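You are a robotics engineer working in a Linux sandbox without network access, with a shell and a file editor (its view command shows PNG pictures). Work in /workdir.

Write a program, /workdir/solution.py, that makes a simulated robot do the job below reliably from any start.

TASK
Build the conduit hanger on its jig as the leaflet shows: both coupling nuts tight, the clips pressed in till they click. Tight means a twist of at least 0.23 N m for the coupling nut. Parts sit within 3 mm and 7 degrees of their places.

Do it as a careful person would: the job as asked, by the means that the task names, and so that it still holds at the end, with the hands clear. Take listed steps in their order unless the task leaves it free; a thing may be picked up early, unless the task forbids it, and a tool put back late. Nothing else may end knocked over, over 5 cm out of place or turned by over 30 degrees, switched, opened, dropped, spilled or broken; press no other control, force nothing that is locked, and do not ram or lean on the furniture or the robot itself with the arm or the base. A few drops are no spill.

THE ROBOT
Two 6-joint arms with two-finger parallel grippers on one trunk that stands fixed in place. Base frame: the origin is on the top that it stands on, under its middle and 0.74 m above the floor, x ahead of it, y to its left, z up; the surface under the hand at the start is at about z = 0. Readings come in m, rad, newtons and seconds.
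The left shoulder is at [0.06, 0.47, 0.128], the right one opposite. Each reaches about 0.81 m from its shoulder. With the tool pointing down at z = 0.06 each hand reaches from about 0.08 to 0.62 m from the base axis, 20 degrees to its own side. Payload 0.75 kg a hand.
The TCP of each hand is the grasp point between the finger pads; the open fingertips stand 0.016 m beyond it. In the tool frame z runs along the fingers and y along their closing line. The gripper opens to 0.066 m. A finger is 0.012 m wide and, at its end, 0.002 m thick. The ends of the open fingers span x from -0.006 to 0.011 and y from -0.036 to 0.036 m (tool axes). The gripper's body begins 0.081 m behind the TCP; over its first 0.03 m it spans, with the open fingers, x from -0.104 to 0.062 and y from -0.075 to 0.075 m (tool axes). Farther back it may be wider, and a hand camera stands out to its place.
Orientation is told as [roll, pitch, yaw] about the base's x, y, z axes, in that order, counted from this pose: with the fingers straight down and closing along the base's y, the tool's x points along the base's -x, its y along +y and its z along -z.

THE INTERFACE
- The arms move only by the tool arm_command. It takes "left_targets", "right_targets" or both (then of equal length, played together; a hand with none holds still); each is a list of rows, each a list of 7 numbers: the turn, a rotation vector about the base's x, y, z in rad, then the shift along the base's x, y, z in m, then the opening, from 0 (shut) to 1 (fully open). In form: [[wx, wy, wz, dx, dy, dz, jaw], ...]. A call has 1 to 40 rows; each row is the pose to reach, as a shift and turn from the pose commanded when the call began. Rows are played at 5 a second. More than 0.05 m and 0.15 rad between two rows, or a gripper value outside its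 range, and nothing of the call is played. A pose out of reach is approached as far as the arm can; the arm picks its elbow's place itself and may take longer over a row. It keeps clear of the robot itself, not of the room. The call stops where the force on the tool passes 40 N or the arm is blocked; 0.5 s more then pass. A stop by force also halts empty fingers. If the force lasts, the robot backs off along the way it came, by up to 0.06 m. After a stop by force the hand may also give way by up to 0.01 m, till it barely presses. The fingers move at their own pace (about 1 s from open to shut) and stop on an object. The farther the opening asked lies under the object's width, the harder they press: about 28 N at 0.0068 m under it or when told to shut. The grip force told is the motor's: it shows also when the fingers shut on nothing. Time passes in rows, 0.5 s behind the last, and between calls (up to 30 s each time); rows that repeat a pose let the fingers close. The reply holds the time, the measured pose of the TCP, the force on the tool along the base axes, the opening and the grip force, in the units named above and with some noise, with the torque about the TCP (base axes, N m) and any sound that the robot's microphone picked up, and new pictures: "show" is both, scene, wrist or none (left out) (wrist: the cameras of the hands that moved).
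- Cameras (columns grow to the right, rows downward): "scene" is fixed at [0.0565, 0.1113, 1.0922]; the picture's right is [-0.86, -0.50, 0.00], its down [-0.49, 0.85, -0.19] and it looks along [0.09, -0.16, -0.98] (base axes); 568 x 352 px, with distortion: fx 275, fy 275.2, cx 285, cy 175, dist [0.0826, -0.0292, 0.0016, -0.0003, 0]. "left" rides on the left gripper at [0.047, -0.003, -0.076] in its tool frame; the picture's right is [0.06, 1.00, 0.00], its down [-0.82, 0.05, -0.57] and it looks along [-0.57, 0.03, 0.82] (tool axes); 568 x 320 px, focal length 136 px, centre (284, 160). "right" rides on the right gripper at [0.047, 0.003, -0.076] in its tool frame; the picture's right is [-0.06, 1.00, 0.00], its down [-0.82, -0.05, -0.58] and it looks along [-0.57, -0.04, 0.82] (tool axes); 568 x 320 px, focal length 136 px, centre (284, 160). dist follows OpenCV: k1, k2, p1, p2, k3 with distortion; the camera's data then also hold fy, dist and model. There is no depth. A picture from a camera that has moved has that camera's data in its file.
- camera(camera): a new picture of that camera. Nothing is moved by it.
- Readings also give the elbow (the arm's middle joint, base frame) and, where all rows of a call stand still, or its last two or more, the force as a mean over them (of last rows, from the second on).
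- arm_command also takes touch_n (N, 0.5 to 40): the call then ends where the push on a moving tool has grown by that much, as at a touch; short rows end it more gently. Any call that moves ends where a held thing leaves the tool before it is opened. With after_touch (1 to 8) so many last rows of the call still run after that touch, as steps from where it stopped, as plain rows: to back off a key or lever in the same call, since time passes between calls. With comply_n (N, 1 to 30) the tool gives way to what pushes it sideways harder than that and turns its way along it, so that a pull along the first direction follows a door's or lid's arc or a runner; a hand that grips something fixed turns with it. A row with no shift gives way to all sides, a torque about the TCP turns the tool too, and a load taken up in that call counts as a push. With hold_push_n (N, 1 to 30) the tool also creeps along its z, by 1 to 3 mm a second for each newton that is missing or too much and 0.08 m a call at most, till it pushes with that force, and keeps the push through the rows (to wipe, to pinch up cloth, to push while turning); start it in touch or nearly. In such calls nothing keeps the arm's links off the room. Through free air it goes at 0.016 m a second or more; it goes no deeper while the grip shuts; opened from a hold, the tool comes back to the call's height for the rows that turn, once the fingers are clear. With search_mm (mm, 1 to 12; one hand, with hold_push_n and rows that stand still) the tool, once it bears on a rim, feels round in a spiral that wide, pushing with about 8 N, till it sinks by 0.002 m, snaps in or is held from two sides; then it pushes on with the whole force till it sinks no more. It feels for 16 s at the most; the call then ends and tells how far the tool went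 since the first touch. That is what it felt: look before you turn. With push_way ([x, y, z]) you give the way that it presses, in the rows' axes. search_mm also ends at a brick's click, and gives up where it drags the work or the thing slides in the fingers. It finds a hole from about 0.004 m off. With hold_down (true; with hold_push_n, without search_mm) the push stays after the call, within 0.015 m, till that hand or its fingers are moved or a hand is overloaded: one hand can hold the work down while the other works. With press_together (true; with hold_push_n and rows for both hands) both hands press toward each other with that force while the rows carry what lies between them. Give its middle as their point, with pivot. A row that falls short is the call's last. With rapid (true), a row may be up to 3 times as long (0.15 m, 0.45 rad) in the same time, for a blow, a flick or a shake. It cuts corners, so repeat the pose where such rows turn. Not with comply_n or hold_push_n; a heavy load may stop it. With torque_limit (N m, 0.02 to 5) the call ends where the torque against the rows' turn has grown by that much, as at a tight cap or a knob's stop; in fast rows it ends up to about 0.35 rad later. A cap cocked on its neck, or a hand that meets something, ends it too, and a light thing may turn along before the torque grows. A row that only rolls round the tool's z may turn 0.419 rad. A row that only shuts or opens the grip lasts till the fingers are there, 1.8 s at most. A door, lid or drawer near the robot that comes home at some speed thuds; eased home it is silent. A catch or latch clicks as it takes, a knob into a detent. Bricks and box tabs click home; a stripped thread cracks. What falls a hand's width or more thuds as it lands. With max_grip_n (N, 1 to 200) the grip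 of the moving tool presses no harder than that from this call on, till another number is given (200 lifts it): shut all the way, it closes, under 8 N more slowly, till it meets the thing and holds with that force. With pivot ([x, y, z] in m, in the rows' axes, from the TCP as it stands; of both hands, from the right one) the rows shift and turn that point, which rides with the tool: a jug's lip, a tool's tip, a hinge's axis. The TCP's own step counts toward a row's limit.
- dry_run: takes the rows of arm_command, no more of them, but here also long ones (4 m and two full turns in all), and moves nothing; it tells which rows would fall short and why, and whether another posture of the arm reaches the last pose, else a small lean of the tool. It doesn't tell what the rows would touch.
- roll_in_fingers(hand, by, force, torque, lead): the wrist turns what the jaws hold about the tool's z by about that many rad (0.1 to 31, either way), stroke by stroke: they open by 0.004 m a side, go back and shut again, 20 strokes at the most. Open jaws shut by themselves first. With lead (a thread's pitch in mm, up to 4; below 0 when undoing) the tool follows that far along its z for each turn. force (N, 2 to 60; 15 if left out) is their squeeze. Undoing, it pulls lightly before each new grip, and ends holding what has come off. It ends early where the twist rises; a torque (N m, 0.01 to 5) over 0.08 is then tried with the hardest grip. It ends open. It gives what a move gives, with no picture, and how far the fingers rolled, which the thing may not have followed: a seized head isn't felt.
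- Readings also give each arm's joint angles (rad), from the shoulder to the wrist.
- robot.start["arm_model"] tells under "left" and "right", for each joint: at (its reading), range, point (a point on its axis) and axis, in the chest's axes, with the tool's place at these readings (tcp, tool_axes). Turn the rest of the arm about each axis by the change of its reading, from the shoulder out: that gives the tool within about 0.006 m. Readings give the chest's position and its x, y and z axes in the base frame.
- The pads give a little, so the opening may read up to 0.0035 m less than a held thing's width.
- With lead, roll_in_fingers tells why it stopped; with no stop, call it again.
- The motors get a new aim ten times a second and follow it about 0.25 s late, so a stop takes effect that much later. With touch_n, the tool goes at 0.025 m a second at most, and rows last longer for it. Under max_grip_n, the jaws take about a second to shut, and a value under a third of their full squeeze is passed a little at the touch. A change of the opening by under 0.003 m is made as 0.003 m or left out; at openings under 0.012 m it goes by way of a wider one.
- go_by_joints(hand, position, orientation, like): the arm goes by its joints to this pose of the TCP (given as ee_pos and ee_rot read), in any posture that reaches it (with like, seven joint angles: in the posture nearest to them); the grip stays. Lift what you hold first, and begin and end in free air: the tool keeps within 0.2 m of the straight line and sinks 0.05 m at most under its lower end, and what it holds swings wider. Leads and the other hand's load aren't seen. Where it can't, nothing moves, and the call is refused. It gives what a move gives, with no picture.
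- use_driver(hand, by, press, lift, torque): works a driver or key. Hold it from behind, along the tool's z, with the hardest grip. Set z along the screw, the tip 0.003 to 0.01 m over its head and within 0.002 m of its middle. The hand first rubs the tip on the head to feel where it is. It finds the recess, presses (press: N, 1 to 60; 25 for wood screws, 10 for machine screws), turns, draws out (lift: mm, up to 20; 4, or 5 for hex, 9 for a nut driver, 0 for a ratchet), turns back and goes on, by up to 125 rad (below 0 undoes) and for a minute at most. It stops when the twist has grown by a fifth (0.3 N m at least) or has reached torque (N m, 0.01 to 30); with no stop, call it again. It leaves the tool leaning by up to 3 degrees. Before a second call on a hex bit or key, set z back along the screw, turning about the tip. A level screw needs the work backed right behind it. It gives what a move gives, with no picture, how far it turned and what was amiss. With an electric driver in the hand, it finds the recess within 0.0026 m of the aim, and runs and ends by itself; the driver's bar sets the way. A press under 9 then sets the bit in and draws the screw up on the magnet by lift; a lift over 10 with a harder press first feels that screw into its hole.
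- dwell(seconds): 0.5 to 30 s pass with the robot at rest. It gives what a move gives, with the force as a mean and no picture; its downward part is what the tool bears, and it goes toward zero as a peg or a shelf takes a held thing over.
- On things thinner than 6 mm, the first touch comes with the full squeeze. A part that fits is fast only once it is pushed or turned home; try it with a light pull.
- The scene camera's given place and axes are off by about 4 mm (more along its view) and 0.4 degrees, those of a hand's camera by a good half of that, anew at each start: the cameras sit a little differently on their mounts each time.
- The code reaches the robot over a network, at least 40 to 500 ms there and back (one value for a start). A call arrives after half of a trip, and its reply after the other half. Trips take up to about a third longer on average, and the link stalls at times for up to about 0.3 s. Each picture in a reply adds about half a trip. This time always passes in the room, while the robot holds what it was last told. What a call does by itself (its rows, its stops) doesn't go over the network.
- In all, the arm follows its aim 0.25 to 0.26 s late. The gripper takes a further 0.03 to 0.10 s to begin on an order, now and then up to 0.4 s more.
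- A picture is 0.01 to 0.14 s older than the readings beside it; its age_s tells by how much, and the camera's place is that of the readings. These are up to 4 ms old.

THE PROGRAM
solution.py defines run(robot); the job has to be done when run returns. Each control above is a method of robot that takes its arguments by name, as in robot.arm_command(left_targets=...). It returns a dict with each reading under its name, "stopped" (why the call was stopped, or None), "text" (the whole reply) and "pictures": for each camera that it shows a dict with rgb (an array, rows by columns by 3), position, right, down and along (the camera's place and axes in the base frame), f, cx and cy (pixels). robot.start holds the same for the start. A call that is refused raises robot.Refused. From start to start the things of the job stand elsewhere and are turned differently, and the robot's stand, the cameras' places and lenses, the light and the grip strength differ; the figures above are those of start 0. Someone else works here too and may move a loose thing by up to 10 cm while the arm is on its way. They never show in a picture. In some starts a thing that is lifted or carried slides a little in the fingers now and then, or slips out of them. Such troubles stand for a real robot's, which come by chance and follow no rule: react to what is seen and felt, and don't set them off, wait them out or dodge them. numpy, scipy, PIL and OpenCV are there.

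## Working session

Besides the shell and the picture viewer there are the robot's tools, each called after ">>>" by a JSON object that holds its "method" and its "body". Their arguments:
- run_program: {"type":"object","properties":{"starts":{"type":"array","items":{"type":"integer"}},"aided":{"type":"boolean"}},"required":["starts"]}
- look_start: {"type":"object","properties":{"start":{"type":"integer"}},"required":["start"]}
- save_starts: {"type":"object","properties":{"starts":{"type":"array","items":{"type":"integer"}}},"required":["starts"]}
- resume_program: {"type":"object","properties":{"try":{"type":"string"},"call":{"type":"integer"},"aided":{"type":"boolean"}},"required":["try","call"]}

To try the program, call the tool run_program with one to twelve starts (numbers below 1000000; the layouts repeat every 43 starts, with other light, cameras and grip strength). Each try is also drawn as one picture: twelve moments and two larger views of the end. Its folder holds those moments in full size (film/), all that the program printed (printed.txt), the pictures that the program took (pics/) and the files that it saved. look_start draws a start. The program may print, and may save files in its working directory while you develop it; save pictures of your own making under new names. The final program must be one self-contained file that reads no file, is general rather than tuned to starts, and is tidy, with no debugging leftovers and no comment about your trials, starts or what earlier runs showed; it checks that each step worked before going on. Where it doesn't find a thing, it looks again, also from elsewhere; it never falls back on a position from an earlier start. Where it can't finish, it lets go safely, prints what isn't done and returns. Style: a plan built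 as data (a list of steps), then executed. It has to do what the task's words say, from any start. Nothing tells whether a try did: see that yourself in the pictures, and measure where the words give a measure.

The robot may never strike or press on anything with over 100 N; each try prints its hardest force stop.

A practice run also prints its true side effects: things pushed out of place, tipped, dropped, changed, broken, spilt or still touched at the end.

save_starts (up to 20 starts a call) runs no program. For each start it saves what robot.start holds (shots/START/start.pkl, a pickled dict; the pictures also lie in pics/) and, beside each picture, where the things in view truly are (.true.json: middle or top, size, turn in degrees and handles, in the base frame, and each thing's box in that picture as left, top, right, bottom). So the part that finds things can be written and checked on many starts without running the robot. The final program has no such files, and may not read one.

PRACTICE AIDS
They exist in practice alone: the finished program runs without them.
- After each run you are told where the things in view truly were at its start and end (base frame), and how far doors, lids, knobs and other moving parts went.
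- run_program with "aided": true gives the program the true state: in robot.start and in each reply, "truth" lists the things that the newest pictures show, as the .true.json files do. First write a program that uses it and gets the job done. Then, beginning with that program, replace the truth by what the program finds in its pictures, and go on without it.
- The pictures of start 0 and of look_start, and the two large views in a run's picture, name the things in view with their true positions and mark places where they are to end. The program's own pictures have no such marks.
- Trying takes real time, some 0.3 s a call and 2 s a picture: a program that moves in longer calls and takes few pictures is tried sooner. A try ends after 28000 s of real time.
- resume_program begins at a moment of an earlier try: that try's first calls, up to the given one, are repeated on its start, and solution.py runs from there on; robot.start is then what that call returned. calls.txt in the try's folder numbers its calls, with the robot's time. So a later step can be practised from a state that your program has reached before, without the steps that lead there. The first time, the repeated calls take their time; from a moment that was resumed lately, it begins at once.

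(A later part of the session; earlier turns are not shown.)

>>> {"method": "run_program", "body": {"starts": [99,100,101,102,103,104,105,106,107,108,110,91], "aided": true}}

```text
start 99: the program ran to its end; ended at 1610 s after 647 calls; force stops 0; side effects: none; picture: runs/030_start99/film.png
truly, at the start (base frame, m): slotted strut middle [0.428, -0.063, 0.011], turned -99.0 degrees; hex bolt middle [0.117, -0.04, 0.024], turned -79.0 degrees; square washer middle [0.331, 0.322, 0.017], turned -121.0 degrees; saddle washer middle [0.145, 0.334, 0.008], turned 176.0 degrees; hex bolt middle [0.452, 0.128, 0.024], turned 130.0 degrees; square washer middle [0.294, 0.26, 0.017], turned -121.0 degrees; saddle washer middle [0.369, 0.138, 0.008], turned -23.0 degrees; coupling nut middle [0.136, -0.14, 0.009], turned 24.0 degrees; coupling nut middle [0.35, -0.157, 0.009], turned -141.0 degrees; small conduit clip middle [0.492, -0.346, 0.011], turned -33.0 degrees; large conduit clip middle [0.246, -0.484, 0.011], turned -4.0 degrees; large conduit clip middle [0.085, -0.233, 0.011], turned -145.0 degrees; small conduit clip middle [0.415, -0.282, 0.011], turned -27.0 degrees; clip holder middle [0.35, -0.35, 0.008], turned -90.0 degrees; washer holder middle [0.312, 0.291, 0.007], turned -121.0 degrees; spanner middle [0.457, -0.365, 0.005], turned -106.0 degrees
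truly, at the end (base frame, m): slotted strut middle [0.28, -0.05, 0.041], turned -90.0 degrees; square washer middle [0.28, -0.174, 0.027], turned -90.0 degrees; saddle washer middle [0.28, -0.174, 0.049], turned -90.0 degrees; saddle washer middle [0.28, 0.075, 0.049], turned -90.0 degrees; coupling nut middle [0.28, -0.175, 0.072], turned 145.0 degrees; coupling nut middle [0.28, 0.075, 0.072], turned 143.0 degrees; small conduit clip middle [0.28, -0.125, 0.061], turned 89.0 degrees; large conduit clip middle [0.28, -0.075, 0.064], turned 90.0 degrees; large conduit clip middle [0.28, -0.025, 0.064], turned 90.0 degrees; small conduit clip middle [0.28, 0.025, 0.061], turned 90.0 degrees; clip holder middle [0.35, -0.35, 0.008], turned -90.0 degrees; washer holder middle [0.312, 0.291, 0.007], turned -121.0 degrees; spanner middle [0.457, -0.365, 0.005], turned -106.0 degrees
The hanger is built.
end call 647 t 1610 cpu 138 MB 196

start 100: the program ran to its end; ended at 1352 s after 553 calls; force stops 0; side effects: none; picture: runs/030_start100/film.png
truly, at the start (base frame, m): slotted strut middle [0.395, 0.05, 0.011], turned -90.0 degrees; hex bolt middle [0.273, 0.278, 0.024], turned -98.0 degrees; square washer middle [0.332, 0.436, 0.017], turned -110.0 degrees; saddle washer middle [0.177, 0.174, 0.008], turned 100.0 degrees; hex bolt middle [0.478, 0.413, 0.024], turned 20.0 degrees; square washer middle [0.307, 0.368, 0.017], turned -110.0 degrees; saddle washer middle [0.48, 0.281, 0.008], turned -82.0 degrees; coupling nut middle [0.349, -0.053, 0.009], turned 147.0 degrees; coupling nut middle [0.116, -0.081, 0.009], turned 149.0 degrees; small conduit clip middle [0.279, -0.43, 0.011], turned 86.0 degrees; large conduit clip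 middle [0.475, 0.151, 0.011], turned -99.0 degrees; large conduit clip middle [0.488, -0.274, 0.018], turned -27.0 degrees; small conduit clip middle [0.035, -0.166, 0.011], turned 103.0 degrees; clip holder middle [0.35, -0.25, 0.008], turned -90.0 degrees; spanner middle [0.486, -0.262, 0.005], turned -69.0 degrees; conduit hanger leaflet middle [0.644, 0.089, 0.133], turned -95.0 degrees
truly, at the end (base frame, m): slotted strut middle [0.28, 0.049, 0.041], turned 90.0 degrees; square washer middle [0.28, -0.075, 0.027], turned 90.0 degrees; saddle washer middle [0.281, 0.174, 0.049], turned -91.0 degrees; hex bolt middle [0.28, -0.075, 0.042], turned -34.0 degrees; saddle washer middle [0.28, -0.075, 0.049], turned -90.0 degrees; coupling nut middle [0.28, 0.175, 0.072], turned -144.0 degrees; coupling nut middle [0.28, -0.075, 0.072], turned -21.0 degrees; small conduit clip middle [0.28, -0.026, 0.061], turned -90.0 degrees; large conduit clip middle [0.28, 0.074, 0.064], turned 89.0 degrees; large conduit clip middle [0.28, 0.024, 0.064], turned 90.0 degrees; small conduit clip middle [0.281, 0.124, 0.061], turned -91.0 degrees; washer holder middle [0.319, 0.402, 0.007], turned -110.0 degrees; clip holder middle [0.35, -0.25, 0.008], turned -90.0 degrees; spanner middle [0.486, -0.262, 0.005], turned -69.0 degrees
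The hanger is built.
end call 553 t 1352 cpu 128 MB 194

start 101: the program ran to its end; ended at 1665 s after 714 calls; force stops 0; side effects: none; picture: runs/030_start101/film.png
truly, at the start (base frame, m): slotted strut middle [0.125, -0.012, 0.011], turned -85.0 degrees; hex bolt middle [0.565, 0.217, 0.024], turned -178.0 degrees; square washer middle [0.353, 0.424, 0.017], turned -80.0 degrees; saddle washer middle [0.138, 0.342, 0.008], turned -152.0 degrees; hex bolt middle [0.313, 0.272, 0.024], turned -167.0 degrees; square washer middle [0.365, 0.353, 0.017], turned -80.0 degrees; saddle washer middle [0.229, 0.372, 0.008], turned 57.0 degrees; coupling nut middle [0.09, -0.31, 0.009], turned -101.0 degrees; coupling nut middle [0.116, -0.202, 0.009], turned -126.0 degrees; small conduit clip middle [0.181, -0.2, 0.011], turned 103.0 degrees; large conduit clip middle [0.426, 0.081, 0.011], turned -157.0 degrees; large conduit clip middle [0.47, -0.317, 0.016], turned 30.0 degrees; small conduit clip middle [0.176, -0.29, 0.011], turned 71.0 degrees; clip holder middle [0.35, -0.25, 0.008], turned -90.0 degrees; spanner middle [0.465, -0.281, 0.005], turned -105.0 degrees; washer holder middle [0.359, 0.389, 0.007], turned -80.0 degrees
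truly, at the end (base frame, m): slotted strut middle [0.28, 0.051, 0.041], turned -90.0 degrees; hex bolt middle [0.28, -0.075, 0.042], turned 145.0 degrees; square washer middle [0.281, -0.075, 0.027], turned -91.0 degrees; saddle washer middle [0.281, -0.075, 0.049], turned 90.0 degrees; saddle washer middle [0.28, 0.175, 0.049], turned 90.0 degrees; coupling nut middle [0.28, -0.075, 0.072], turned 33.0 degrees; coupling nut middle [0.28, 0.175, 0.072], turned 100.0 degrees; small conduit clip middle [0.28, 0.126, 0.061], turned -89.0 degrees; large conduit clip middle [0.28, 0.076, 0.064], turned 90.0 degrees; large conduit clip middle [0.28, 0.026, 0.064], turned -90.0 degrees; small conduit clip middle [0.281, -0.024, 0.061], turned 90.0 degrees; washer holder middle [0.359, 0.389, 0.007], turned -80.0 degrees; clip holder middle [0.35, -0.25, 0.008], turned -90.0 degrees; spanner middle [0.465, -0.281, 0.005], turned -105.0 degrees
The hanger is built.
end call 714 t 1665 cpu 144 MB 193

start 102: the program ran to its end; ended at 1666 s after 627 calls; force stops 0; side effects: none; picture: runs/030_start102/film.png
truly, at the start (base frame, m): slotted strut middle [0.403, -0.012, 0.011], turned -88.0 degrees; hex bolt middle [0.474, 0.249, 0.024], turned 6.0 degrees; square washer middle [0.402, 0.278, 0.017], turned -85.0 degrees; saddle washer middle [0.188, 0.249, 0.008], turned 23.0 degrees; hex bolt middle [0.468, 0.066, 0.024], turned 46.0 degrees; square washer middle [0.408, 0.207, 0.017], turned -85.0 degrees; saddle washer middle [0.459, 0.397, 0.008], turned -38.0 degrees; coupling nut middle [0.339, -0.096, 0.009], turned -166.0 degrees; coupling nut middle [0.152, -0.174, 0.009], turned 111.0 degrees; small conduit clip middle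 [0.268, -0.31, 0.011], turned 22.0 degrees; large conduit clip middle [0.061, -0.296, 0.011], turned 76.0 degrees; large conduit clip middle [0.244, -0.422, 0.011], turned -27.0 degrees; small conduit clip middle [0.377, -0.533, 0.011], turned 147.0 degrees; spanner middle [0.445, -0.311, 0.005], turned -103.0 degrees; clip holder middle [0.35, -0.35, 0.008], turned -90.0 degrees; washer holder middle [0.405, 0.242, 0.007], turned -85.0 degrees
truly, at the end (base frame, m): slotted strut middle [0.28, -0.05, 0.041], turned -90.0 degrees; square washer middle [0.28, -0.175, 0.027], turned 90.0 degrees; saddle washer middle [0.28, 0.074, 0.049], turned -90.0 degrees; square washer middle [0.28, 0.075, 0.027], turned -180.0 degrees; saddle washer middle [0.28, -0.175, 0.049], turned -90.0 degrees; coupling nut middle [0.28, 0.075, 0.072], turned -29.0 degrees; coupling nut middle [0.28, -0.175, 0.072], turned -38.0 degrees; small conduit clip middle [0.28, 0.025, 0.061], turned -90.0 degrees; large conduit clip middle [0.28, -0.025, 0.064], turned 90.0 degrees; large conduit clip middle [0.28, -0.075, 0.064], turned 90.0 degrees; small conduit clip middle [0.28, -0.125, 0.061], turned -90.0 degrees; clip holder middle [0.35, -0.35, 0.008], turned -90.0 degrees; spanner middle [0.445, -0.311, 0.005], turned -103.0 degrees; washer holder middle [0.405, 0.243, 0.007], turned -85.0 degrees
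The hanger is built.
end call 627 t 1666 cpu 150 MB 194

start 103: the program ran to its end; ended at 1519 s after 625 calls; force stops 0; side effects: none; picture: runs/030_start103/film.png
truly, at the start (base frame, m): slotted strut middle [0.376, 0.037, 0.011], turned -92.0 degrees; hex bolt middle [0.404, 0.279, 0.024], turned -113.0 degrees; square washer middle [0.319, 0.369, 0.017], turned -93.0 degrees; saddle washer middle [0.325, 0.501, 0.008], turned -104.0 degrees; hex bolt middle [0.129, 0.185, 0.024], turned 111.0 degrees; square washer middle [0.316, 0.297, 0.017], turned -93.0 degrees; saddle washer middle [0.066, 0.327, 0.008], turned 23.0 degrees; coupling nut middle [0.115, -0.263, 0.009], turned 14.0 degrees; coupling nut middle [0.144, -0.088, 0.009], turned -138.0 degrees; small conduit clip middle [0.461, -0.247, 0.015], turned -138.0 degrees; large conduit clip middle [0.458, 0.129, 0.011], turned 14.0 degrees; large conduit clip middle [0.278, -0.445, 0.011], turned 176.0 degrees; small conduit clip middle [0.19, -0.342, 0.011], turned -80.0 degrees; washer holder middle [0.317, 0.333, 0.007], turned -93.0 degrees; clip holder middle [0.35, -0.25, 0.008], turned -90.0 degrees; spanner middle [0.436, -0.264, 0.005], turned -93.0 degrees
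truly, at the end (base frame, m): slotted strut middle [0.28, 0.05, 0.041], turned 90.0 degrees; hex bolt middle [0.28, -0.075, 0.042], turned -34.0 degrees; square washer middle [0.28, -0.075, 0.027], turned 90.0 degrees; saddle washer middle [0.28, -0.075, 0.049], turned 90.0 degrees; square washer middle [0.281, 0.176, 0.027], turned 90.0 degrees; saddle washer middle [0.28, 0.175, 0.049], turned 90.0 degrees; coupling nut middle [0.28, -0.075, 0.072], turned 27.0 degrees; coupling nut middle [0.28, 0.175, 0.072], turned -143.0 degrees; small conduit clip middle [0.28, 0.125, 0.061], turned -90.0 degrees; large conduit clip middle [0.28, 0.075, 0.064], turned -90.0 degrees; large conduit clip middle [0.28, 0.025, 0.064], turned -90.0 degrees; small conduit clip middle [0.28, -0.025, 0.061], turned 90.0 degrees; washer holder middle [0.317, 0.333, 0.007], turned -93.0 degrees; clip holder middle [0.35, -0.25, 0.008], turned -90.0 degrees; spanner middle [0.436, -0.264, 0.005], turned -93.0 degrees
The hanger is built.
end call 625 t 1519 cpu 143 MB 189

start 104: the program ran to its end; ended at 1576 s after 646 calls; force stops 0; side effects: none; picture: runs/030_start104/film.png
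truly, at the start (base frame, m): slotted strut middle [0.282, 0.033, 0.011], turned -86.0 degrees; hex bolt middle [0.225, 0.499, 0.024], turned 137.0 degrees; square washer middle [0.272, 0.419, 0.017], turned -91.0 degrees; saddle washer middle [0.395, 0.346, 0.008], turned 141.0 degrees; hex bolt middle [0.267, 0.284, 0.024], turned 120.0 degrees; square washer middle [0.271, 0.347, 0.017], turned -91.0 degrees; saddle washer middle [0.381, 0.13, 0.008], turned 57.0 degrees; coupling nut middle [0.349, 0.009, 0.009], turned -44.0 degrees; coupling nut middle [0.072, -0.129, 0.009], turned -90.0 degrees; small conduit clip middle [0.352, -0.179, 0.017], turned 159.0 degrees; large conduit clip middle [0.122, -0.144, 0.011], turned 76.0 degrees; large conduit clip middle [0.084, -0.051, 0.011], turned 6.0 degrees; small conduit clip middle [0.25, -0.415, 0.011], turned -28.0 degrees; conduit hanger leaflet middle [0.547, 0.07, 0.133], turned -90.0 degrees; clip holder middle [0.25, -0.25, 0.008], turned -90.0 degrees; spanner middle [0.371, -0.241, 0.005], turned -84.0 degrees
truly, at the end (base frame, m): slotted strut middle [0.18, 0.049, 0.041], turned -90.0 degrees; saddle washer middle [0.179, -0.075, 0.049], turned 90.0 degrees; saddle washer middle [0.179, 0.174, 0.049], turned 89.0 degrees; coupling nut middle [0.18, 0.175, 0.072], turned 26.0 degrees; coupling nut middle [0.18, -0.075, 0.072], turned 167.0 degrees; small conduit clip middle [0.18, 0.124, 0.061], turned -90.0 degrees; large conduit clip middle [0.18, 0.074, 0.064], turned -90.0 degrees; large conduit clip middle [0.179, 0.024, 0.064], turned -90.0 degrees; small conduit clip middle [0.179, -0.026, 0.061], turned 90.0 degrees; washer holder middle [0.271, 0.383, 0.007], turned -91.0 degrees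; clip holder middle [0.25, -0.25, 0.008], turned -90.0 degrees; spanner middle [0.372, -0.242, 0.005], turned -84.0 degrees
The hanger is built.
end call 646 t 1576 cpu 140 MB 190

start 105: the program ran to its end; ended at 1429 s after 625 calls; force stops 0; side effects: none; picture: runs/030_start105/film.png
truly, at the start (base frame, m): slotted strut middle [0.348, 0.098, 0.011], turned -85.0 degrees; hex bolt middle [0.093, 0.088, 0.024], turned -111.0 degrees; square washer middle [0.307, 0.427, 0.017], turned -88.0 degrees; saddle washer middle [0.447, 0.459, 0.008], turned -109.0 degrees; hex bolt middle [0.236, 0.342, 0.024], turned -148.0 degrees; square washer middle [0.31, 0.355, 0.017], turned -88.0 degrees; saddle washer middle [0.158, 0.367, 0.008], turned 9.0 degrees; coupling nut middle [0.23, -0.243, 0.009], turned -148.0 degrees; coupling nut middle [0.229, -0.141, 0.009], turned -90.0 degrees; small conduit clip middle [0.107, 0.026, 0.011], turned -107.0 degrees; large conduit clip middle [0.372, -0.296, 0.018], turned -136.0 degrees; large conduit clip middle [0.251, -0.312, 0.011], turned 164.0 degrees; small conduit clip middle [0.103, -0.154, 0.011], turned -179.0 degrees; washer holder middle [0.309, 0.391, 0.007], turned -88.0 degrees; spanner middle [0.381, -0.229, 0.005], turned -95.0 degrees; clip holder middle [0.3, -0.2, 0.008], turned -90.0 degrees
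truly, at the end (base frame, m): slotted strut middle [0.23, 0.1, 0.041], turned 90.0 degrees; square washer middle [0.23, -0.025, 0.027], turned 180.0 degrees; saddle washer middle [0.229, -0.024, 0.049], turned 90.0 degrees; saddle washer middle [0.23, 0.225, 0.049], turned 90.0 degrees; coupling nut middle [0.23, -0.025, 0.072], turned -20.0 degrees; coupling nut middle [0.23, 0.225, 0.072], turned -30.0 degrees; small conduit clip middle [0.23, 0.175, 0.061], turned -90.0 degrees; large conduit clip middle [0.23, 0.075, 0.064], turned -90.0 degrees; large conduit clip middle [0.23, 0.125, 0.064], turned -90.0 degrees; small conduit clip middle [0.23, 0.025, 0.061], turned -91.0 degrees; washer holder middle [0.309, 0.391, 0.007], turned -88.0 degrees; spanner middle [0.381, -0.229, 0.005], turned -95.0 degrees; clip holder middle [0.3, -0.2, 0.008], turned -90.0 degrees
The hanger is built.
end call 625 t 1429 cpu 131 MB 194

start 106: the program ran to its end; ended at 1495 s after 587 calls; force stops 0; side effects: none; picture: runs/030_start106/film.png
truly, at the start (base frame, m): slotted strut middle [0.319, 0.154, 0.011], turned -92.0 degrees; hex bolt middle [0.362, 0.497, 0.024], turned 174.0 degrees; square washer middle [0.233, 0.413, 0.017], turned -99.0 degrees; saddle washer middle [0.394, 0.161, 0.008], turned -144.0 degrees; hex bolt middle [0.112, 0.221, 0.024], turned -105.0 degrees; square washer middle [0.222, 0.342, 0.017], turned -99.0 degrees; saddle washer middle [0.359, 0.35, 0.008], turned 117.0 degrees; coupling nut middle [0.138, -0.173, 0.009], turned 12.0 degrees; coupling nut middle [0.051, -0.202, 0.009], turned -62.0 degrees; small conduit clip middle [0.14, 0.026, 0.011], turned 25.0 degrees; large conduit clip middle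 [0.185, -0.12, 0.011], turned -93.0 degrees; large conduit clip middle [0.337, -0.178, 0.011], turned -40.0 degrees; small conduit clip middle [0.302, -0.406, 0.011], turned -30.0 degrees; clip holder middle [0.288, -0.19, 0.008], turned -99.0 degrees; spanner middle [0.489, -0.173, 0.005], turned -105.0 degrees; conduit hanger leaflet middle [0.576, 0.176, 0.133], turned -86.0 degrees
truly, at the end (base frame, m): slotted strut middle [0.23, 0.1, 0.041], turned 90.0 degrees; saddle washer middle [0.231, 0.225, 0.049], turned -90.0 degrees; saddle washer middle [0.229, -0.025, 0.049], turned -90.0 degrees; coupling nut middle [0.23, 0.225, 0.072], turned 159.0 degrees; coupling nut middle [0.23, -0.025, 0.072], turned 101.0 degrees; small conduit clip middle [0.23, 0.175, 0.061], turned -91.0 degrees; large conduit clip middle [0.23, 0.125, 0.064], turned -90.0 degrees; large conduit clip middle [0.23, 0.075, 0.064], turned -90.0 degrees; small conduit clip middle [0.23, 0.025, 0.061], turned -90.0 degrees; washer holder middle [0.228, 0.378, 0.007], turned -99.0 degrees; clip holder middle [0.288, -0.19, 0.008], turned -99.0 degrees; spanner middle [0.489, -0.173, 0.005], turned -105.0 degrees
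The hanger is built.
end call 587 t 1495 cpu 129 MB 190

start 107: the program ran to its end; ended at 1731 s after 725 calls; force stops 0; side effects: none; picture: runs/030_start107/film.png
truly, at the start (base frame, m): slotted strut middle [0.193, 0.183, 0.011], turned 94.0 degrees; hex bolt middle [0.226, 0.55, 0.024], turned -4.0 degrees; square washer middle [0.353, 0.467, 0.017], turned -102.0 degrees; saddle washer middle [0.412, 0.166, 0.008], turned 70.0 degrees; hex bolt middle [0.048, 0.343, 0.024], turned 9.0 degrees; square washer middle [0.338, 0.397, 0.017], turned -102.0 degrees; saddle washer middle [0.368, 0.298, 0.008], turned 86.0 degrees; coupling nut middle [0.148, -0.248, 0.009], turned 137.0 degrees; coupling nut middle [0.282, -0.175, 0.009], turned -97.0 degrees; small conduit clip middle [0.207, -0.109, 0.011], turned -69.0 degrees; large conduit clip middle [0.185, -0.044, 0.011], turned -167.0 degrees; large conduit clip middle [0.304, -0.104, 0.011], turned 143.0 degrees; small conduit clip middle [0.401, 0.08, 0.011], turned 75.0 degrees; washer holder middle [0.345, 0.432, 0.007], turned -102.0 degrees; clip holder middle [0.35, -0.2, 0.008], turned -90.0 degrees; conduit hanger leaflet middle [0.602, 0.225, 0.133], turned -79.0 degrees
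truly, at the end (base frame, m): slotted strut middle [0.28, 0.099, 0.041], turned 90.0 degrees; hex bolt middle [0.28, -0.025, 0.042], turned -95.0 degrees; square washer middle [0.281, -0.025, 0.027], turned 180.0 degrees; saddle washer middle [0.28, -0.025, 0.049], turned -90.0 degrees; saddle washer middle [0.28, 0.224, 0.049], turned 90.0 degrees; coupling nut middle [0.28, -0.025, 0.072], turned 151.0 degrees; coupling nut middle [0.28, 0.225, 0.072], turned -135.0 degrees; small conduit clip middle [0.28, 0.024, 0.061], turned -90.0 degrees; large conduit clip middle [0.28, 0.124, 0.064], turned -90.0 degrees; large conduit clip middle [0.28, 0.074, 0.064], turned 90.0 degrees; small conduit clip middle [0.28, 0.174, 0.061], turned -90.0 degrees; washer holder middle [0.345, 0.432, 0.007], turned -102.0 degrees; clip holder middle [0.35, -0.204, 0.008], turned -90.0 degrees; conduit hanger leaflet middle [0.602, 0.225, 0.133], turned -79.0 degrees
The hanger is built.
end call 725 t 1731 cpu 154 MB 192

start 108: the program ran to its end; ended at 2075 s after 759 calls; force stops 0; side effects: none; picture: runs/030_start108/film.png
truly, at the start (base frame, m): slotted strut middle [0.409, -0.053, 0.011], turned 77.0 degrees; hex bolt middle [0.152, 0.248, 0.024], turned 116.0 degrees; square washer middle [0.323, 0.309, 0.017], turned -102.0 degrees; saddle washer middle [0.369, 0.402, 0.008], turned 88.0 degrees; hex bolt middle [0.459, 0.15, 0.024], turned 152.0 degrees; square washer middle [0.308, 0.239, 0.017], turned -102.0 degrees; saddle washer middle [0.147, 0.366, 0.008], turned 8.0 degrees; coupling nut middle [0.158, -0.362, 0.009], turned 96.0 degrees; coupling nut middle [0.187, 0.003, 0.009], turned -104.0 degrees; small conduit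 clip middle [0.411, -0.356, 0.014], turned 66.0 degrees; large conduit clip middle [0.131, -0.146, 0.011], turned -26.0 degrees; large conduit clip middle [0.273, -0.461, 0.011], turned 69.0 degrees; small conduit clip middle [0.205, -0.255, 0.011], turned 160.0 degrees; washer holder middle [0.315, 0.274, 0.007], turned -102.0 degrees; clip holder middle [0.35, -0.35, 0.008], turned -90.0 degrees; conduit hanger leaflet middle [0.639, -0.117, 0.133], turned -103.0 degrees
truly, at the end (base frame, m): slotted strut middle [0.28, -0.05, 0.041], turned 90.0 degrees; square washer middle [0.28, -0.175, 0.027], turned -1.0 degrees; saddle washer middle [0.279, -0.175, 0.049], turned -91.0 degrees; saddle washer middle [0.281, 0.074, 0.049], turned 89.0 degrees; coupling nut middle [0.28, -0.175, 0.072], turned -99.0 degrees; coupling nut middle [0.28, 0.075, 0.072], turned 88.0 degrees; small conduit clip middle [0.28, -0.125, 0.061], turned 90.0 degrees; large conduit clip middle [0.28, -0.025, 0.064], turned -90.0 degrees; large conduit clip middle [0.28, -0.075, 0.064], turned -91.0 degrees; small conduit clip middle [0.281, 0.025, 0.061], turned -90.0 degrees; clip holder middle [0.35, -0.35, 0.008], turned -90.0 degrees; spanner middle [0.431, -0.376, 0.005], turned -100.0 degrees; washer holder middle [0.316, 0.274, 0.007], turned -102.0 degrees
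The hanger is built.
end call 759 t 2075 cpu 197 MB 250

start 110: the program ran to its end; ended at 1594 s after 628 calls; force stops 0; side effects: none; picture: runs/030_start110/film.png
truly, at the start (base frame, m): slotted strut middle [0.417, 0.107, 0.011], turned -86.0 degrees; hex bolt middle [0.504, 0.274, 0.024], turned 135.0 degrees; square washer middle [0.331, 0.423, 0.017], turned -75.0 degrees; saddle washer middle [0.19, 0.249, 0.008], turned 83.0 degrees; hex bolt middle [0.167, 0.031, 0.024], turned -115.0 degrees; square washer middle [0.349, 0.353, 0.017], turned -75.0 degrees; saddle washer middle [0.617, 0.221, 0.008], turned -110.0 degrees; coupling nut middle [0.189, -0.027, 0.009], turned 76.0 degrees; coupling nut middle [0.194, -0.27, 0.009], turned 164.0 degrees; small conduit clip middle [0.445, -0.166, 0.011], turned 66.0 degrees; large conduit clip middle [0.256, -0.425, 0.011], turned -144.0 degrees; large conduit clip middle [0.436, -0.342, 0.016], turned -58.0 degrees; small conduit clip middle [0.421, -0.292, 0.018], turned 53.0 degrees; clip holder middle [0.35, -0.25, 0.008], turned -90.0 degrees; washer holder middle [0.34, 0.388, 0.007], turned -75.0 degrees; spanner middle [0.416, -0.299, 0.005], turned -93.0 degrees
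truly, at the end (base frame, m): slotted strut middle [0.28, 0.05, 0.041], turned 90.0 degrees; hex bolt middle [0.28, -0.075, 0.042], turned -155.0 degrees; square washer middle [0.28, -0.076, 0.027], turned 89.0 degrees; saddle washer middle [0.28, 0.175, 0.049], turned -91.0 degrees; saddle washer middle [0.279, -0.075, 0.049], turned 90.0 degrees; coupling nut middle [0.28, 0.175, 0.072], turned -85.0 degrees; coupling nut middle [0.28, -0.075, 0.072], turned 149.0 degrees; small conduit clip middle [0.28, 0.125, 0.061], turned -89.0 degrees; large conduit clip middle [0.28, 0.025, 0.064], turned 90.0 degrees; large conduit clip middle [0.28, 0.075, 0.064], turned 90.0 degrees; small conduit clip middle [0.279, -0.025, 0.061], turned 90.0 degrees; washer holder middle [0.34, 0.388, 0.007], turned -75.0 degrees; spanner middle [0.415, -0.299, 0.005], turned -93.0 degrees; clip holder middle [0.35, -0.25, 0.008], turned -90.0 degrees
The hanger is built.
end call 628 t 1594 cpu 141 MB 194

start 91: the program ran to its end; ended at 1259 s after 434 calls; force stops 0; side effects: none; picture: runs/030_start91/film.png
truly, at the start (base frame, m): slotted strut middle [0.27, -0.065, 0.011], turned -93.0 degrees; hex bolt middle [0.354, 0.111, 0.024], turned -65.0 degrees; square washer middle [0.266, 0.236, 0.017], turned -86.0 degrees; saddle washer middle [0.351, 0.228, 0.008], turned 85.0 degrees; hex bolt middle [0.105, 0.084, 0.024], turned 108.0 degrees; square washer middle [0.271, 0.164, 0.017], turned -86.0 degrees; saddle washer middle [0.361, -0.066, 0.008], turned 8.0 degrees; coupling nut middle [0.038, -0.079, 0.009], turned -147.0 degrees; coupling nut middle [0.019, -0.141, 0.009], turned -176.0 degrees; small conduit clip middle [0.224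, -0.4, 0.011], turned -40.0 degrees; large conduit clip middle [0.355, -0.2, 0.011], turned -2.0 degrees; large conduit clip middle [0.017, -0.31, 0.011], turned 139.0 degrees; small conduit clip middle [0.286, -0.526, 0.011], turned -101.0 degrees; spanner middle [0.365, -0.358, 0.005], turned -80.0 degrees; clip holder middle [0.265, -0.362, 0.008], turned -84.0 degrees; washer holder middle [0.269, 0.2, 0.007], turned -86.0 degrees
truly, at the end (base frame, m): slotted strut middle [0.18, -0.05, 0.041], turned -90.0 degrees; hex bolt middle [0.18, -0.175, 0.042], turned 30.0 degrees; square washer middle [0.179, -0.175, 0.027], turned -90.0 degrees; saddle washer middle [0.179, -0.175, 0.049], turned 90.0 degrees; saddle washer middle [0.181, 0.075, 0.049], turned -91.0 degrees; coupling nut middle [0.18, 0.075, 0.072], turned 75.0 degrees; coupling nut middle [-0.035, -0.063, 0.009], turned 105.0 degrees; small conduit clip middle [0.224, -0.4, 0.011], turned -40.0 degrees; large conduit clip middle [0.355, -0.2, 0.011], turned -2.0 degrees; large conduit clip middle [0.017, -0.31, 0.011], turned 139.0 degrees; small conduit clip middle [0.286, -0.526, 0.011], turned -101.0 degrees; clip holder middle [0.265, -0.362, 0.008], turned -84.0 degrees; spanner middle [0.365, -0.358, 0.005], turned -80.0 degrees; washer holder middle [0.269, 0.2, 0.007], turned -86.0 degrees
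Giving up: the coupling nut at +125 mm did not work out.
Not done: the coupling nut at +125 mm; the small clip at -75 mm; the large clip at -25 mm; the large
end call 434 t 1258 cpu 253 MB 196
```

```bash
cd /workdir; python summ.py 030 | cut -c1-200 | uniq -f1; grep -oh "drawn [0-9.-]*" runs/030*/notes.txt | sort | uniq -c
```

```text
030_start91 FAILED N 32 ['end call 434 t 1258 cpu 253 MB 196'] aside0
   0:L 1:R 2:L 3:LR 4:R 5:L 6:LR 7: 7:R 7: 7: 7:(s0.02) 7: 7: 7: 7: 7: 7: 7: 7:RLL[29.7 0.38] 8: 8: 8: 8: 8: 8: 8: 8: 8: 8: 8: 8: 8: 8: 8: 8: 8: 8:
   7@241 T no hand gets to the coupling nut.
   7@255 T the coupling nut has moved.
   7@264 T no hand gets to the coupling nut.
   7@276 T no coupling nut lies where one was seen.
   7@287 T no grip suits the coupling nut.
   7@293 T no hand gets to the coupling nut.
   7@305 T no grip suits the coupling nut.
   8@431 Giving up: the coupling nut at +125 mm did not work out.
   8@431 Not done: the coupling nut at +125 mm; the small clip at -75 mm; the large clip at -25 mm; the large clip at +25 mm; the small cli
030_start99 BUILT N 33 ['end call 647 t 1610 cpu 138 MB 196'] aside0
   0:Lx2 1:R 2:L 3:L 4:R 5:L 6:L 7:RLL[29.9 0.41] 8:RRR[29.8 0.39] 9:RRx3 10:RLR 11:RR 12:RRx3
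030_start100 BUILT N 33 ['end call 553 t 1352 cpu 128 MB 194'] aside0
   0:L 1:Lx2 2:L 3:L 4:L 5:L 6:L 7:RL[29.7 0.42] 8:RR[29.8 0.37] 9:RL 10:LL 11:RL 12:RR
030_start101 BUILT N 24 ['end call 714 t 1665 cpu 144 MB 193'] aside0
   0:L 1:L 2:L 3:L 4:RRx10 5:L 6:L 7:LL[29.8 0.40] 8:RRR[29.8 0.33] 9:RLx2 10:LL 11:RR 12:RRx3
030_start102 BUILT N 33 ['end call 627 t 1666 cpu 150 MB 194'] aside0
   0:L 1:Lx4 2:L 3:L 4:R 5:L 6:L 7:RL 7:RLL[29.7 0.40] 8:RR[29.7 0.42] 9:RR 10:RRLx2 11:RLR 12:RR
   7@225 {#248 stopped in row 5 (left hand): the held thing left the tool; the commanded pose is now the measured one}
   7@225 T stopped in row 5 (left hand): the held thing left the tool; the commanded pose is now the measured one.
030_start103 BUILT N 28 ['end call 625 t 1519 cpu 143 MB 189'] aside0
   0:L 1:Lx2 2:L 3:L 4:L 5:LL 6:L 7:R 7:(s0.04) 7: 7:RRL[29.8 0.42] 8:RR[29.8 0.35] 9:RR 10:LL 11:RRx3 12:RRRx3
   7@229 T the coupling nut has moved.
   7@233 T no coupling nut lies where one was seen.
030_start104 BUILT N 24 ['end call 646 t 1576 cpu 140 MB 190'] aside1
   0:L 1:L 2:L 3:L 4:Lx2 5:L 6:L 7:LLL[29.8 0.35] 8:RRRx2[29.8 0.34] 9:L 10:RL 11:LL 12:RRL
030_start105 BUILT N 33 ['end call 625 t 1429 cpu 131 MB 194'] aside1
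   0:Lx2 1:L 2:L 3:L 4:L 5:L 6:L 7:RL[29.9 0.44] 8:RR[29.8 0.40] 9:Lx9 10:RL 11:RR 12:R 12:RR
   12@574 {#581 heard: thud}
   12@574 {#581 stopped in row 8 (right hand): the held thing left the tool; the commanded pose is now the measured one}
   12@574 T stopped in row 8 (right hand): the held thing left the tool; the commanded pose is now the measured one.
030_start106 BUILT N 33 ['end call 587 t 1495 cpu 129 MB 190'] aside1
   0:Lx2 1:L 2:L 3:L 4:L 5:L 6:L 7:RLL[29.7 0.39] 8:RR[29.7 0.37] 9:L 10:RL 11:RRR 12:RR
030_start107 BUILT N 33 ['end call 725 t 1731 cpu 154 MB 192'] aside0
   0:L 1:L 2:L 2:L 3:L(s0.69) 4:Lx10 5:L 6:L 7:RL[29.7 0.41] 8:RR[29.8 0.38] 9:LL 10:RL 11:RRR 12:R 12:RRR
   2@91 {#99 stopped in row 5 (left hand): the held thing left the tool; the commanded pose is now the measured one}
   2@91 T stopped in row 5 (left hand): the held thing left the tool; the commanded pose is now the measured one.
   12@661 {#669 stopped in row 19 (right hand): the held thing left the tool; the commanded pose is now the measured one}
   12@661 T stopped in row 19 (right hand): the held thing left the tool; the commanded pose is now the measured one.
030_start108 BUILT N 31 ['end call 759 t 2075 cpu 197 MB 250'] aside0
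   0:L 1:L 2:L 3:L 4:R 5:Lx4 6:L 7:LLL[29.8 0.35] 8:RR 8:R 8: 8:RRR[29.8 0.41] 9:RRR 10:RLL 11:RRx6 12:RR 12:R 12: 12:RRR
   8@359 {#384 stopped in row 5 (right hand): the held thing left the tool; the commanded pose is now the measured one}
   8@359 T stopped in row 5 (right hand): the held thing left the tool; the commanded pose is now the measured one.
   8@386 T a pose was out of reach.
   8@400 {#401 stopped in row 4 (right hand): the held thing left the tool; the commanded pose is now the measured one}
   8@400 T stopped in row 4 (right hand): the held thing left the tool; the commanded pose is now the measured one.
   12@673 {#694 stopped in row 6 (right hand): the held thing left the tool; the commanded pose is now the measured one}
   12@673 T stopped in row 6 (right hand): the held thing left the tool; the commanded pose is now the measured one.
   12@696 {#706 stopped in row 37 (right hand): the held thing left the tool; the commanded pose is now the measured one}
   12@696 T stopped in row 37 (right hand): the held thing left the tool; the commanded pose is now the measured one.
030_start110 BUILT N 33 ['end call 628 t 1594 cpu 141 MB 194'] aside0
   0:L 1:L 2:L 3:L 4:L 5:L 6:LL 7:LLL[29.8 0.38] 8:RR[29.8 0.41] 9:RLx2 10:RR 11:RRRx2 12:RRR
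      2 drawn 0.8
      1 drawn 1.0
      2 drawn 1.1
      3 drawn 1.2
      4 drawn 1.3
      4 drawn 1.4
      2 drawn 1.6
      3 drawn 1.7
      1 drawn 1.8
      1 drawn 2.3
```

```bash
cd /workdir; awk '/== step 7/{f=1} f' runs/030_start91/notes.txt | cut -c1-230 | head -90
```

```text
== step 7 coupling nut call 241 t 675 cpu 89
 study coupling nut rest 1 1.35 [65 69 69] [0.6 1.2 -1.2 0.0 -0.0 0.1] [38 -80 9.8] [-0.4 0.1 0.7]
   truth [ 38 -79   9] -147.0 90 mine [38 -80 9.8]
(no reach) (no reach) (no reach) (no reach) (no reach) (no reach) (no reach) (no reach) (no reach) (no reach) (no reach) (no reach) Trouble with the coupling nut at -125 mm: no hand gets to the coupling nut.

== step 7 coupling nut call 255 t 681 cpu 100
 study coupling nut rest 1 1.28 [61 66 66] [-0.3 1.8 -5.1 -0.0 0.2 0.1] [19 -142 10] [-0.3 0.1 0.3]
   truth [  19 -141    9] -176.0 90 mine [19 -142 10]
 take right pitch 37 w 27  0.07 87 [2.0 -0.1 -0.1 0.0] Trouble with the coupling nut at -125 mm: the coupling nut has moved.

== step 7 coupling nut call 258 t 710 cpu 104
  sits 0.65 0.64 355 [1.3 0.5 3.6 0.9 -0.3 0.6]
  sits 0.68 0.69 339 [-6.3 0.9 -5.9 0.9 0.9 0.4]

== step 7 coupling nut call 264 t 737 cpu 106
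(no reach) (no reach) (no reach) (no reach) (no reach) (no reach) (no reach) (no reach) (no reach) (no reach) (no reach) (no reach) Trouble with the coupling nut at -125 mm: no hand gets to the coupling nut.

== step 7 coupling nut call 276 t 737 cpu 125
 study coupling nut rest 1 0.02 [1.1 1.1 1.1] [0.0 -0.0 0.2 -0.0 0.0 0.0] [33 -138 10] [14 4.1 -0.0]
 spot coupling nut 1.12 0.00 [-36 -63 9.6]
 spot coupling nut 0.33 0.00 [268 68 15]
 spot bolt 0.67 0.30 [354 -302 7.2]
 spot coupling nut 0.44 0.00 [-2.1 132 8.7]
 spot coupling nut 0.19 0.30 [-66 -499 8.4]
 spot coupling nut 0.44 0.00 [224 -419 8.1]
Trouble with the coupling nut at -125 mm: no coupling nut lies where one was seen.

== step 7 coupling nut call 281 t 780 cpu 131
  sits 0.55 0.56 367 [6.1 1.6 3.0 0.8 -0.1 0.6]
  sits 0.56 0.57 337 [0.8 -1.5 -3.1 0.9 1.5 0.0]

== step 7 coupling nut call 287 t 809 cpu 135
 study coupling nut rest 1 1.26 [77 71 71] [-0.0 0.3 -3.0 0.1 0.0 0.1] [-35 -63 9.9] [0.5 -0.0 0.2]
   truth [-35 -63   9] 105.0 90 mine [-35 -63 9.9]
Trouble with the coupling nut at -125 mm: no grip suits the coupling nut.

== step 7 coupling nut call 289 t 818 cpu 142
Trouble with the coupling nut at -125 mm: no grip suits the coupling nut.

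== step 7 coupling nut call 289 t 818 cpu 146
  sits 0.70 0.71 343 [8.6 -1.4 -3.2 1.2 -0.3 1.2]
  sits 0.72 0.72 326 [-0.8 0.4 -2.7 1.0 1.0 0.7]

== step 7 coupling nut call 293 t 842 cpu 149
(no reach) (no reach) (no reach) (no reach) (no reach) (no reach) (no reach) (no reach) (no reach) (no reach) (no reach) (no reach) Trouble with the coupling nut at -125 mm: no hand gets to the coupling nut.

== step 7 coupling nut call 305 t 842 cpu 174
Trouble with the coupling nut at -125 mm: no grip suits the coupling nut.

== step 7 coupling nut call 305 t 842 cpu 177
  sits 0.64 0.66 355 [-4.5 1.3 -2.9 1.3 -0.0 0.6]
  sits 0.64 0.65 312 [-1.8 -1.1 -6.9 1.3 1.2 0.3]

== step 7 coupling nut call 309 t 887 cpu 179
 take right pitch 37 w 32  0.59 88 [-4.4 0.7 -0.2 0.1] a1.7 short [1.1 -0.3 -0.0] push 2 gap 18.6 N 32
  held 0.09 0.09 0.13 #0 85 [-0.9 -3.5 -1.7 0.3 -0.1 0.3] h1.5 lower -1.7 aimed -4.8 push 1>8 [2.3 1.0 1.0]
  left 0.12 [-24 0.9 -0.2 -0.0]
   truth [ 402 -137    9] 169.0 90 mine [400 -140 8.5]
 study coupling nut rest 1 1.30 [61 63 63] [0.2 0.4 -1.7 -0.0 -0.0 -0.0] [402 -137 8.2] [1.8 2.8 -0.3]
   truth [ 402 -137    9] 169.0 90 mine [402 -137 8.5]
 take left pitch 45 w 20  0.57 96 [-2.7 -0.8 0.6 -0.1] short [-0.2 -0.2 -0.3] push 1 gap 18.6 N 32
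  held 0.87 0.87 0.88 #0 89 [-1.8 13 -0.9 0.5 -0.1 -0.4] h1.1 lower 2.2 aimed -0.0 push 2>11 [-4.8 0.7 -0.3]
  left 0.57 [5.5 -0.2 -0.2 0.2]
 take left pitch 0 w 17 final 0.71 77 [2.6 0.1 -0.0 0.4] short [0.1 -0.4 0.8] push 3 gap 16.0 N 32
  held 0.54 0.54 0.55 #0 57 [-0.4 -8.7 -0.1 0.0 -0.1 -0.7] seat 0.64 303 [2.7 1.0 1.0 0.7]
  held 0.62 0.63 0.64 #0 55 [-0.4 -7.7 -0.6 0.0 -0.1 -0.6] seat 0.65 331 [2.6 0.7 0.8 0.6]
h0.8 h1.5 h0.4 lower 0.1 aimed -2.7 push 1>13 [0.8 0.2 -1.0]
[5.2 0.04 5] drawn 1.2 h0.9 g16.0 [5.2 0.03 8] h1.0 g16.0 [10.5 0.06 8] h0.7 g16.0 [15.7 0.01 7] h0.1 g16.0 [20.9 0.03 5] h1.0 g16.0 [26.2 0.05 8] h0.4 g16.0 {#401 stopped in row 13 (left hand): the torque grew by the amount asked
h1.6 h0.5 g16.0 0.18/16.0 0.25/16.0 0.29/16.0 0.33/16.0 0.34/16.0 0.35/16.3 0.39/16.3 0.44/16.3 
The twist on the coupling nut at -125 mm came to 0.38 N m.
   truth [180  75  72] 75.0 180 mine [180 76 72]

== step 8 coupling nut call 420 t 1160 cpu 191
Trouble with the coupling nut at +125 mm: no grip suits the coupling nut.

== step 8 coupling nut call 420 t 1160 cpu 195
Trouble with the coupling nut at +125 mm: no grip suits the coupling nut.

== step 8 coupling nut call 420 t 1160 cpu 199
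  sits 0.63 0.63 345 [4.0 0.4 -11 -0.9 0.5 0.3]

== step 8 coupling nut call 423 t 1181 cpu 201
Trouble with the coupling nut at +125 mm: no grip suits the coupling nut.

== step 8 coupling nut call 423 t 1181 cpu 206
Trouble with the coupling nut at +125 mm: no grip suits the coupling nut.

== step 8 coupling nut call 423 t 1181 cpu 211
  sits 0.67 0.67 347 [-1.1 -0.2 -11 -1.0 0.3 0.6]
```

```bash
cd /workdir; for s in 101 107; do awk '/== step 4/{f=1} /== step 5/{f=0} f' runs/030_start$s/notes.txt | cut -c1-200; done
```

```text
== step 4 strut call 140 t 398 cpu 72
 study strut rest 0 1.41 [70 70 70] [0.0 0.6 -0.0 -0.0 0.0 -0.0] [125 -12 10] [0.1 0.7 -0.3]
   truth [125 -12  11] -85.0 0 mine [125 -12 11]
 take right pitch 53 w 41  0.53 393 [-3.1 0.0 -1.5 -0.1] a1.5 short [1.3 -0.5 -0.8] push 2 gap 41.0 N 24
  held 0.35 0.35 0.34 #0 324 [24 -5.3 -19 0.7 -0.2 -0.2] h3.2 h1.5 lower 2.3 aimed -4.5 push -2>3 [4.1 0.5 0.3]
  left 0.45 [14 -0.2 2.3 1.9]
   truth [401 -58  11] -74.0 0 mine [400 -58 12]
 take right pitch 15 w 41 final 0.59 450 [-0.6 0.8 -2.0 1.8] a4.4 short [1.1 -0.1 -0.7] push 1 gap 41.0 N 24
  held 0.46 0.46 0.47 #0 385 [17 -4.5 -7.0 -0.3 -0.1 0.3] seat 0.26 52 [1.3 -0.4 0.8 0.4]
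  held 0.48 0.50 0.52 #0 364 [29 -5.7 -11 -0.4 -0.3 0.4] seat 0.40 25 [-1.1 0.4 0.8 0.7]
h0.8 h0.7 h0.5 lower 10.4 aimed 5.5 push -1>5 [2.7 0.0 1.0]
  held 0.45 0.48 0.51 #0 348 [24 62 -14 0.7 -0.3 -0.1] seat 0.22 34 [1.2 -0.4 0.5 0.6]
h1.3 h0.9 h1.0 h1.2 h0.8 lower 18.8 aimed 11.8 push -3>10 [1.8 1.7 2.7]
  held 0.52 0.54 0.55 #0 344 [23 71 -14 0.9 -0.2 -0.1] seat 0.38 40 [-0.1 0.1 1.0 0.9]
h0.9 h2.2 h1.2 h0.2 lower 18.6 aimed 13.3 push -2>7 [-1.2 1.2 2.0]
  held 0.47 0.49 0.49 #0 334 [24 82 -15 1.1 -0.3 -0.2] seat 0.42 33 [1.5 -0.6 1.0 1.1]
h1.4 h1.7 h1.8 h1.4 h0.7 lower 18.4 aimed 12.7 push -4>5 [-1.3 0.9 3.0]
  held 0.49 0.51 0.52 #0 340 [24 93 -15 1.3 -0.3 -0.3] seat 0.36 41 [1.0 -0.4 0.8 0.6]
h0.9 h0.6 lower 19.0 aimed 11.4 push -2>10 [-2.3 0.9 2.3]
  held 0.42 0.45 0.46 #0 340 [24 102 -17 1.5 -0.2 -0.7] seat 0.46 41 [-0.6 0.2 0.9 0.9]
h0.4 lower 11.0 aimed 3.1 push -3>7 [-4.6 1.7 1.1]
  held 0.48 0.48 0.52 #0 356 [-7.4 61 0.2 1.2 0.6 -1.3] seat 0.51 41 [2.6 -1.0 0.9 0.9]
h3.3 h2.9 h2.1 h1.2 h0.5 lower 19.6 aimed 2.1 push 4>14 [-2.2 1.1 5.4]
  held 0.46 0.47 0.48 #0 333 [-12 97 2.9 1.8 0.7 -1.8] seat 0.39 40 [-1.2 0.3 0.9 0.6]
h2.3 h1.3 h1.8 h1.8 h0.8 lower 11.0 aimed -0.2 push 3>13 [-4.1 1.4 3.2]
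  held 0.48 0.46 0.49 #0 312 [16 178 -12 2.3 -0.1 -1.1] seat 0.39 30 [2.5 -0.9 1.1 0.5]
h2.9 h1.1 h1.0 h1.6 h1.2 h1.6 h2.1 h0.9 lower 18.6 aimed 5.4 push -4>10 [-2.6 1.8 4.2]
  held 0.24 0.49 0.48 #1 309 [24 200 -16 2.8 -0.2 -1.2] seat 0.40 34 [2.1 -0.8 -0.2 -0.5]
h1.0 h1.6 h0.2 lower 2.0 aimed -5.5 push -2>12 [-2.6 1.5 0.8]
   truth [279  51  41] -90.0 0 mine [279 49 40]
  sits 0.45 0.46 940 [6.3 6.0 -9.1 -0.1 1.0 1.8]

== step 4 strut call 159 t 422 cpu 73
 study strut rest 0 1.31 [59 60 60] [0.2 -3.7 0.0 0.0 0.0 0.0] [191 181 12] [-0.4 0.3 0.6]
   truth [193 183  11] 94.0 0 mine [191 181 12]
 take left pitch 15 w 41 final 0.63 458 [1.8 1.0 0.5 0.6] short [0.9 0.2 -0.9] push 2 gap 40.8 N 32
  held 0.42 0.42 0.42 #0 406 [-5.9 -6.6 3.4 -0.2 0.6 0.9] seat 0.42 50 [-0.1 -0.0 -0.5 0.3]
  held 0.38 0.38 0.42 #0 386 [-20 -2.4 8.6 -0.1 0.7 0.5] seat 0.34 24 [1.0 0.4 -0.8 0.7]
h1.0 h0.7 lower 10.2 aimed 3.9 push -2>11 [3.8 0.6 -1.0]
  held 0.42 0.43 0.47 #0 391 [-16 -60 9.4 -1.0 0.6 1.2] seat 0.46 33 [1.3 0.5 -0.8 0.8]
h2.0 h2.2 h0.5 lower 9.7 aimed 5.2 push -2>7 [2.0 1.7 -1.2]
  held 0.45 0.45 0.47 #0 417 [-11 -117 8.2 -1.9 0.5 1.3] seat 0.31 32 [3.0 1.1 -0.8 0.7]
h0.3 lower 18.2 aimed 16.2 push -2>5 [-1.5 0.3 -0.8]
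  held 0.38 0.36 0.39 #0 413 [-8.5 -89 6.8 -1.7 0.4 -0.1] seat 0.16 25 [1.7 0.7 0.3 -0.1]
h1.7 h0.8 h0.9 h0.7 lower 11.9 aimed 4.9 push -2>13 [4.2 0.7 -1.2]
  held 0.46 0.47 0.51 #2 419 [-84 -149 21 -2.4 1.8 1.7] seat 0.36 27 [2.3 0.9 -0.6 0.6]
h1.7 h1.1 h1.0 h0.9 lower 9.8 aimed 5.1 push -3>10 [-1.7 0.9 -1.6]
  held 0.42 0.49 0.51 #2 397 [-112 -82 29 -1.4 2.3 1.4] seat 0.16 21 [1.1 0.4 0.1 -0.2]
h0.8 h1.0 h1.3 h0.8 lower 10.5 aimed 2.9 push -3>8 [-0.6 -0.3 -1.0]
  held 0.45 0.49 0.48 #0 398 [-14 -14 6.1 -0.2 0.6 0.9] seat 0.17 32 [4.5 1.9 0.0 0.2]
h1.2 h1.2 h1.8 h0.8 lower 10.5 aimed 4.1 push -2>7 [0.7 0.6 -2.0]
  held 0.43 0.43 0.46 #0 404 [-13 -70 6.7 -1.1 0.6 1.4] seat 0.45 35 [1.6 0.7 -0.5 0.5]
h1.5 h0.3 lower 18.4 aimed 8.7 push -1>10 [0.8 1.1 -2.2]
  held 0.46 0.46 0.51 #2 394 [-87 -60 24 -0.9 1.9 1.5] seat 0.28 24 [0.5 0.2 -0.8 0.8]
h1.8 h1.5 h1.3 h1.8 h0.8 lower 9.4 aimed -0.1 push -2>11 [4.3 0.6 -1.8]
  held 0.41 0.46 0.45 #1 386 [-89 9.0 28 0.2 1.9 1.2] seat 0.27 26 [1.5 0.5 -0.8 0.6]
h1.2 h1.4 h1.1 h0.4 lower 1.2 aimed -6.5 push -4>8 [1.7 0.0 -1.2]
   truth [279  99  41] 90.0 0 mine [280 97 41]
  sits 0.49 0.49 987 [-2.2 11 -4.8 -1.7 -0.2 0.3]
```

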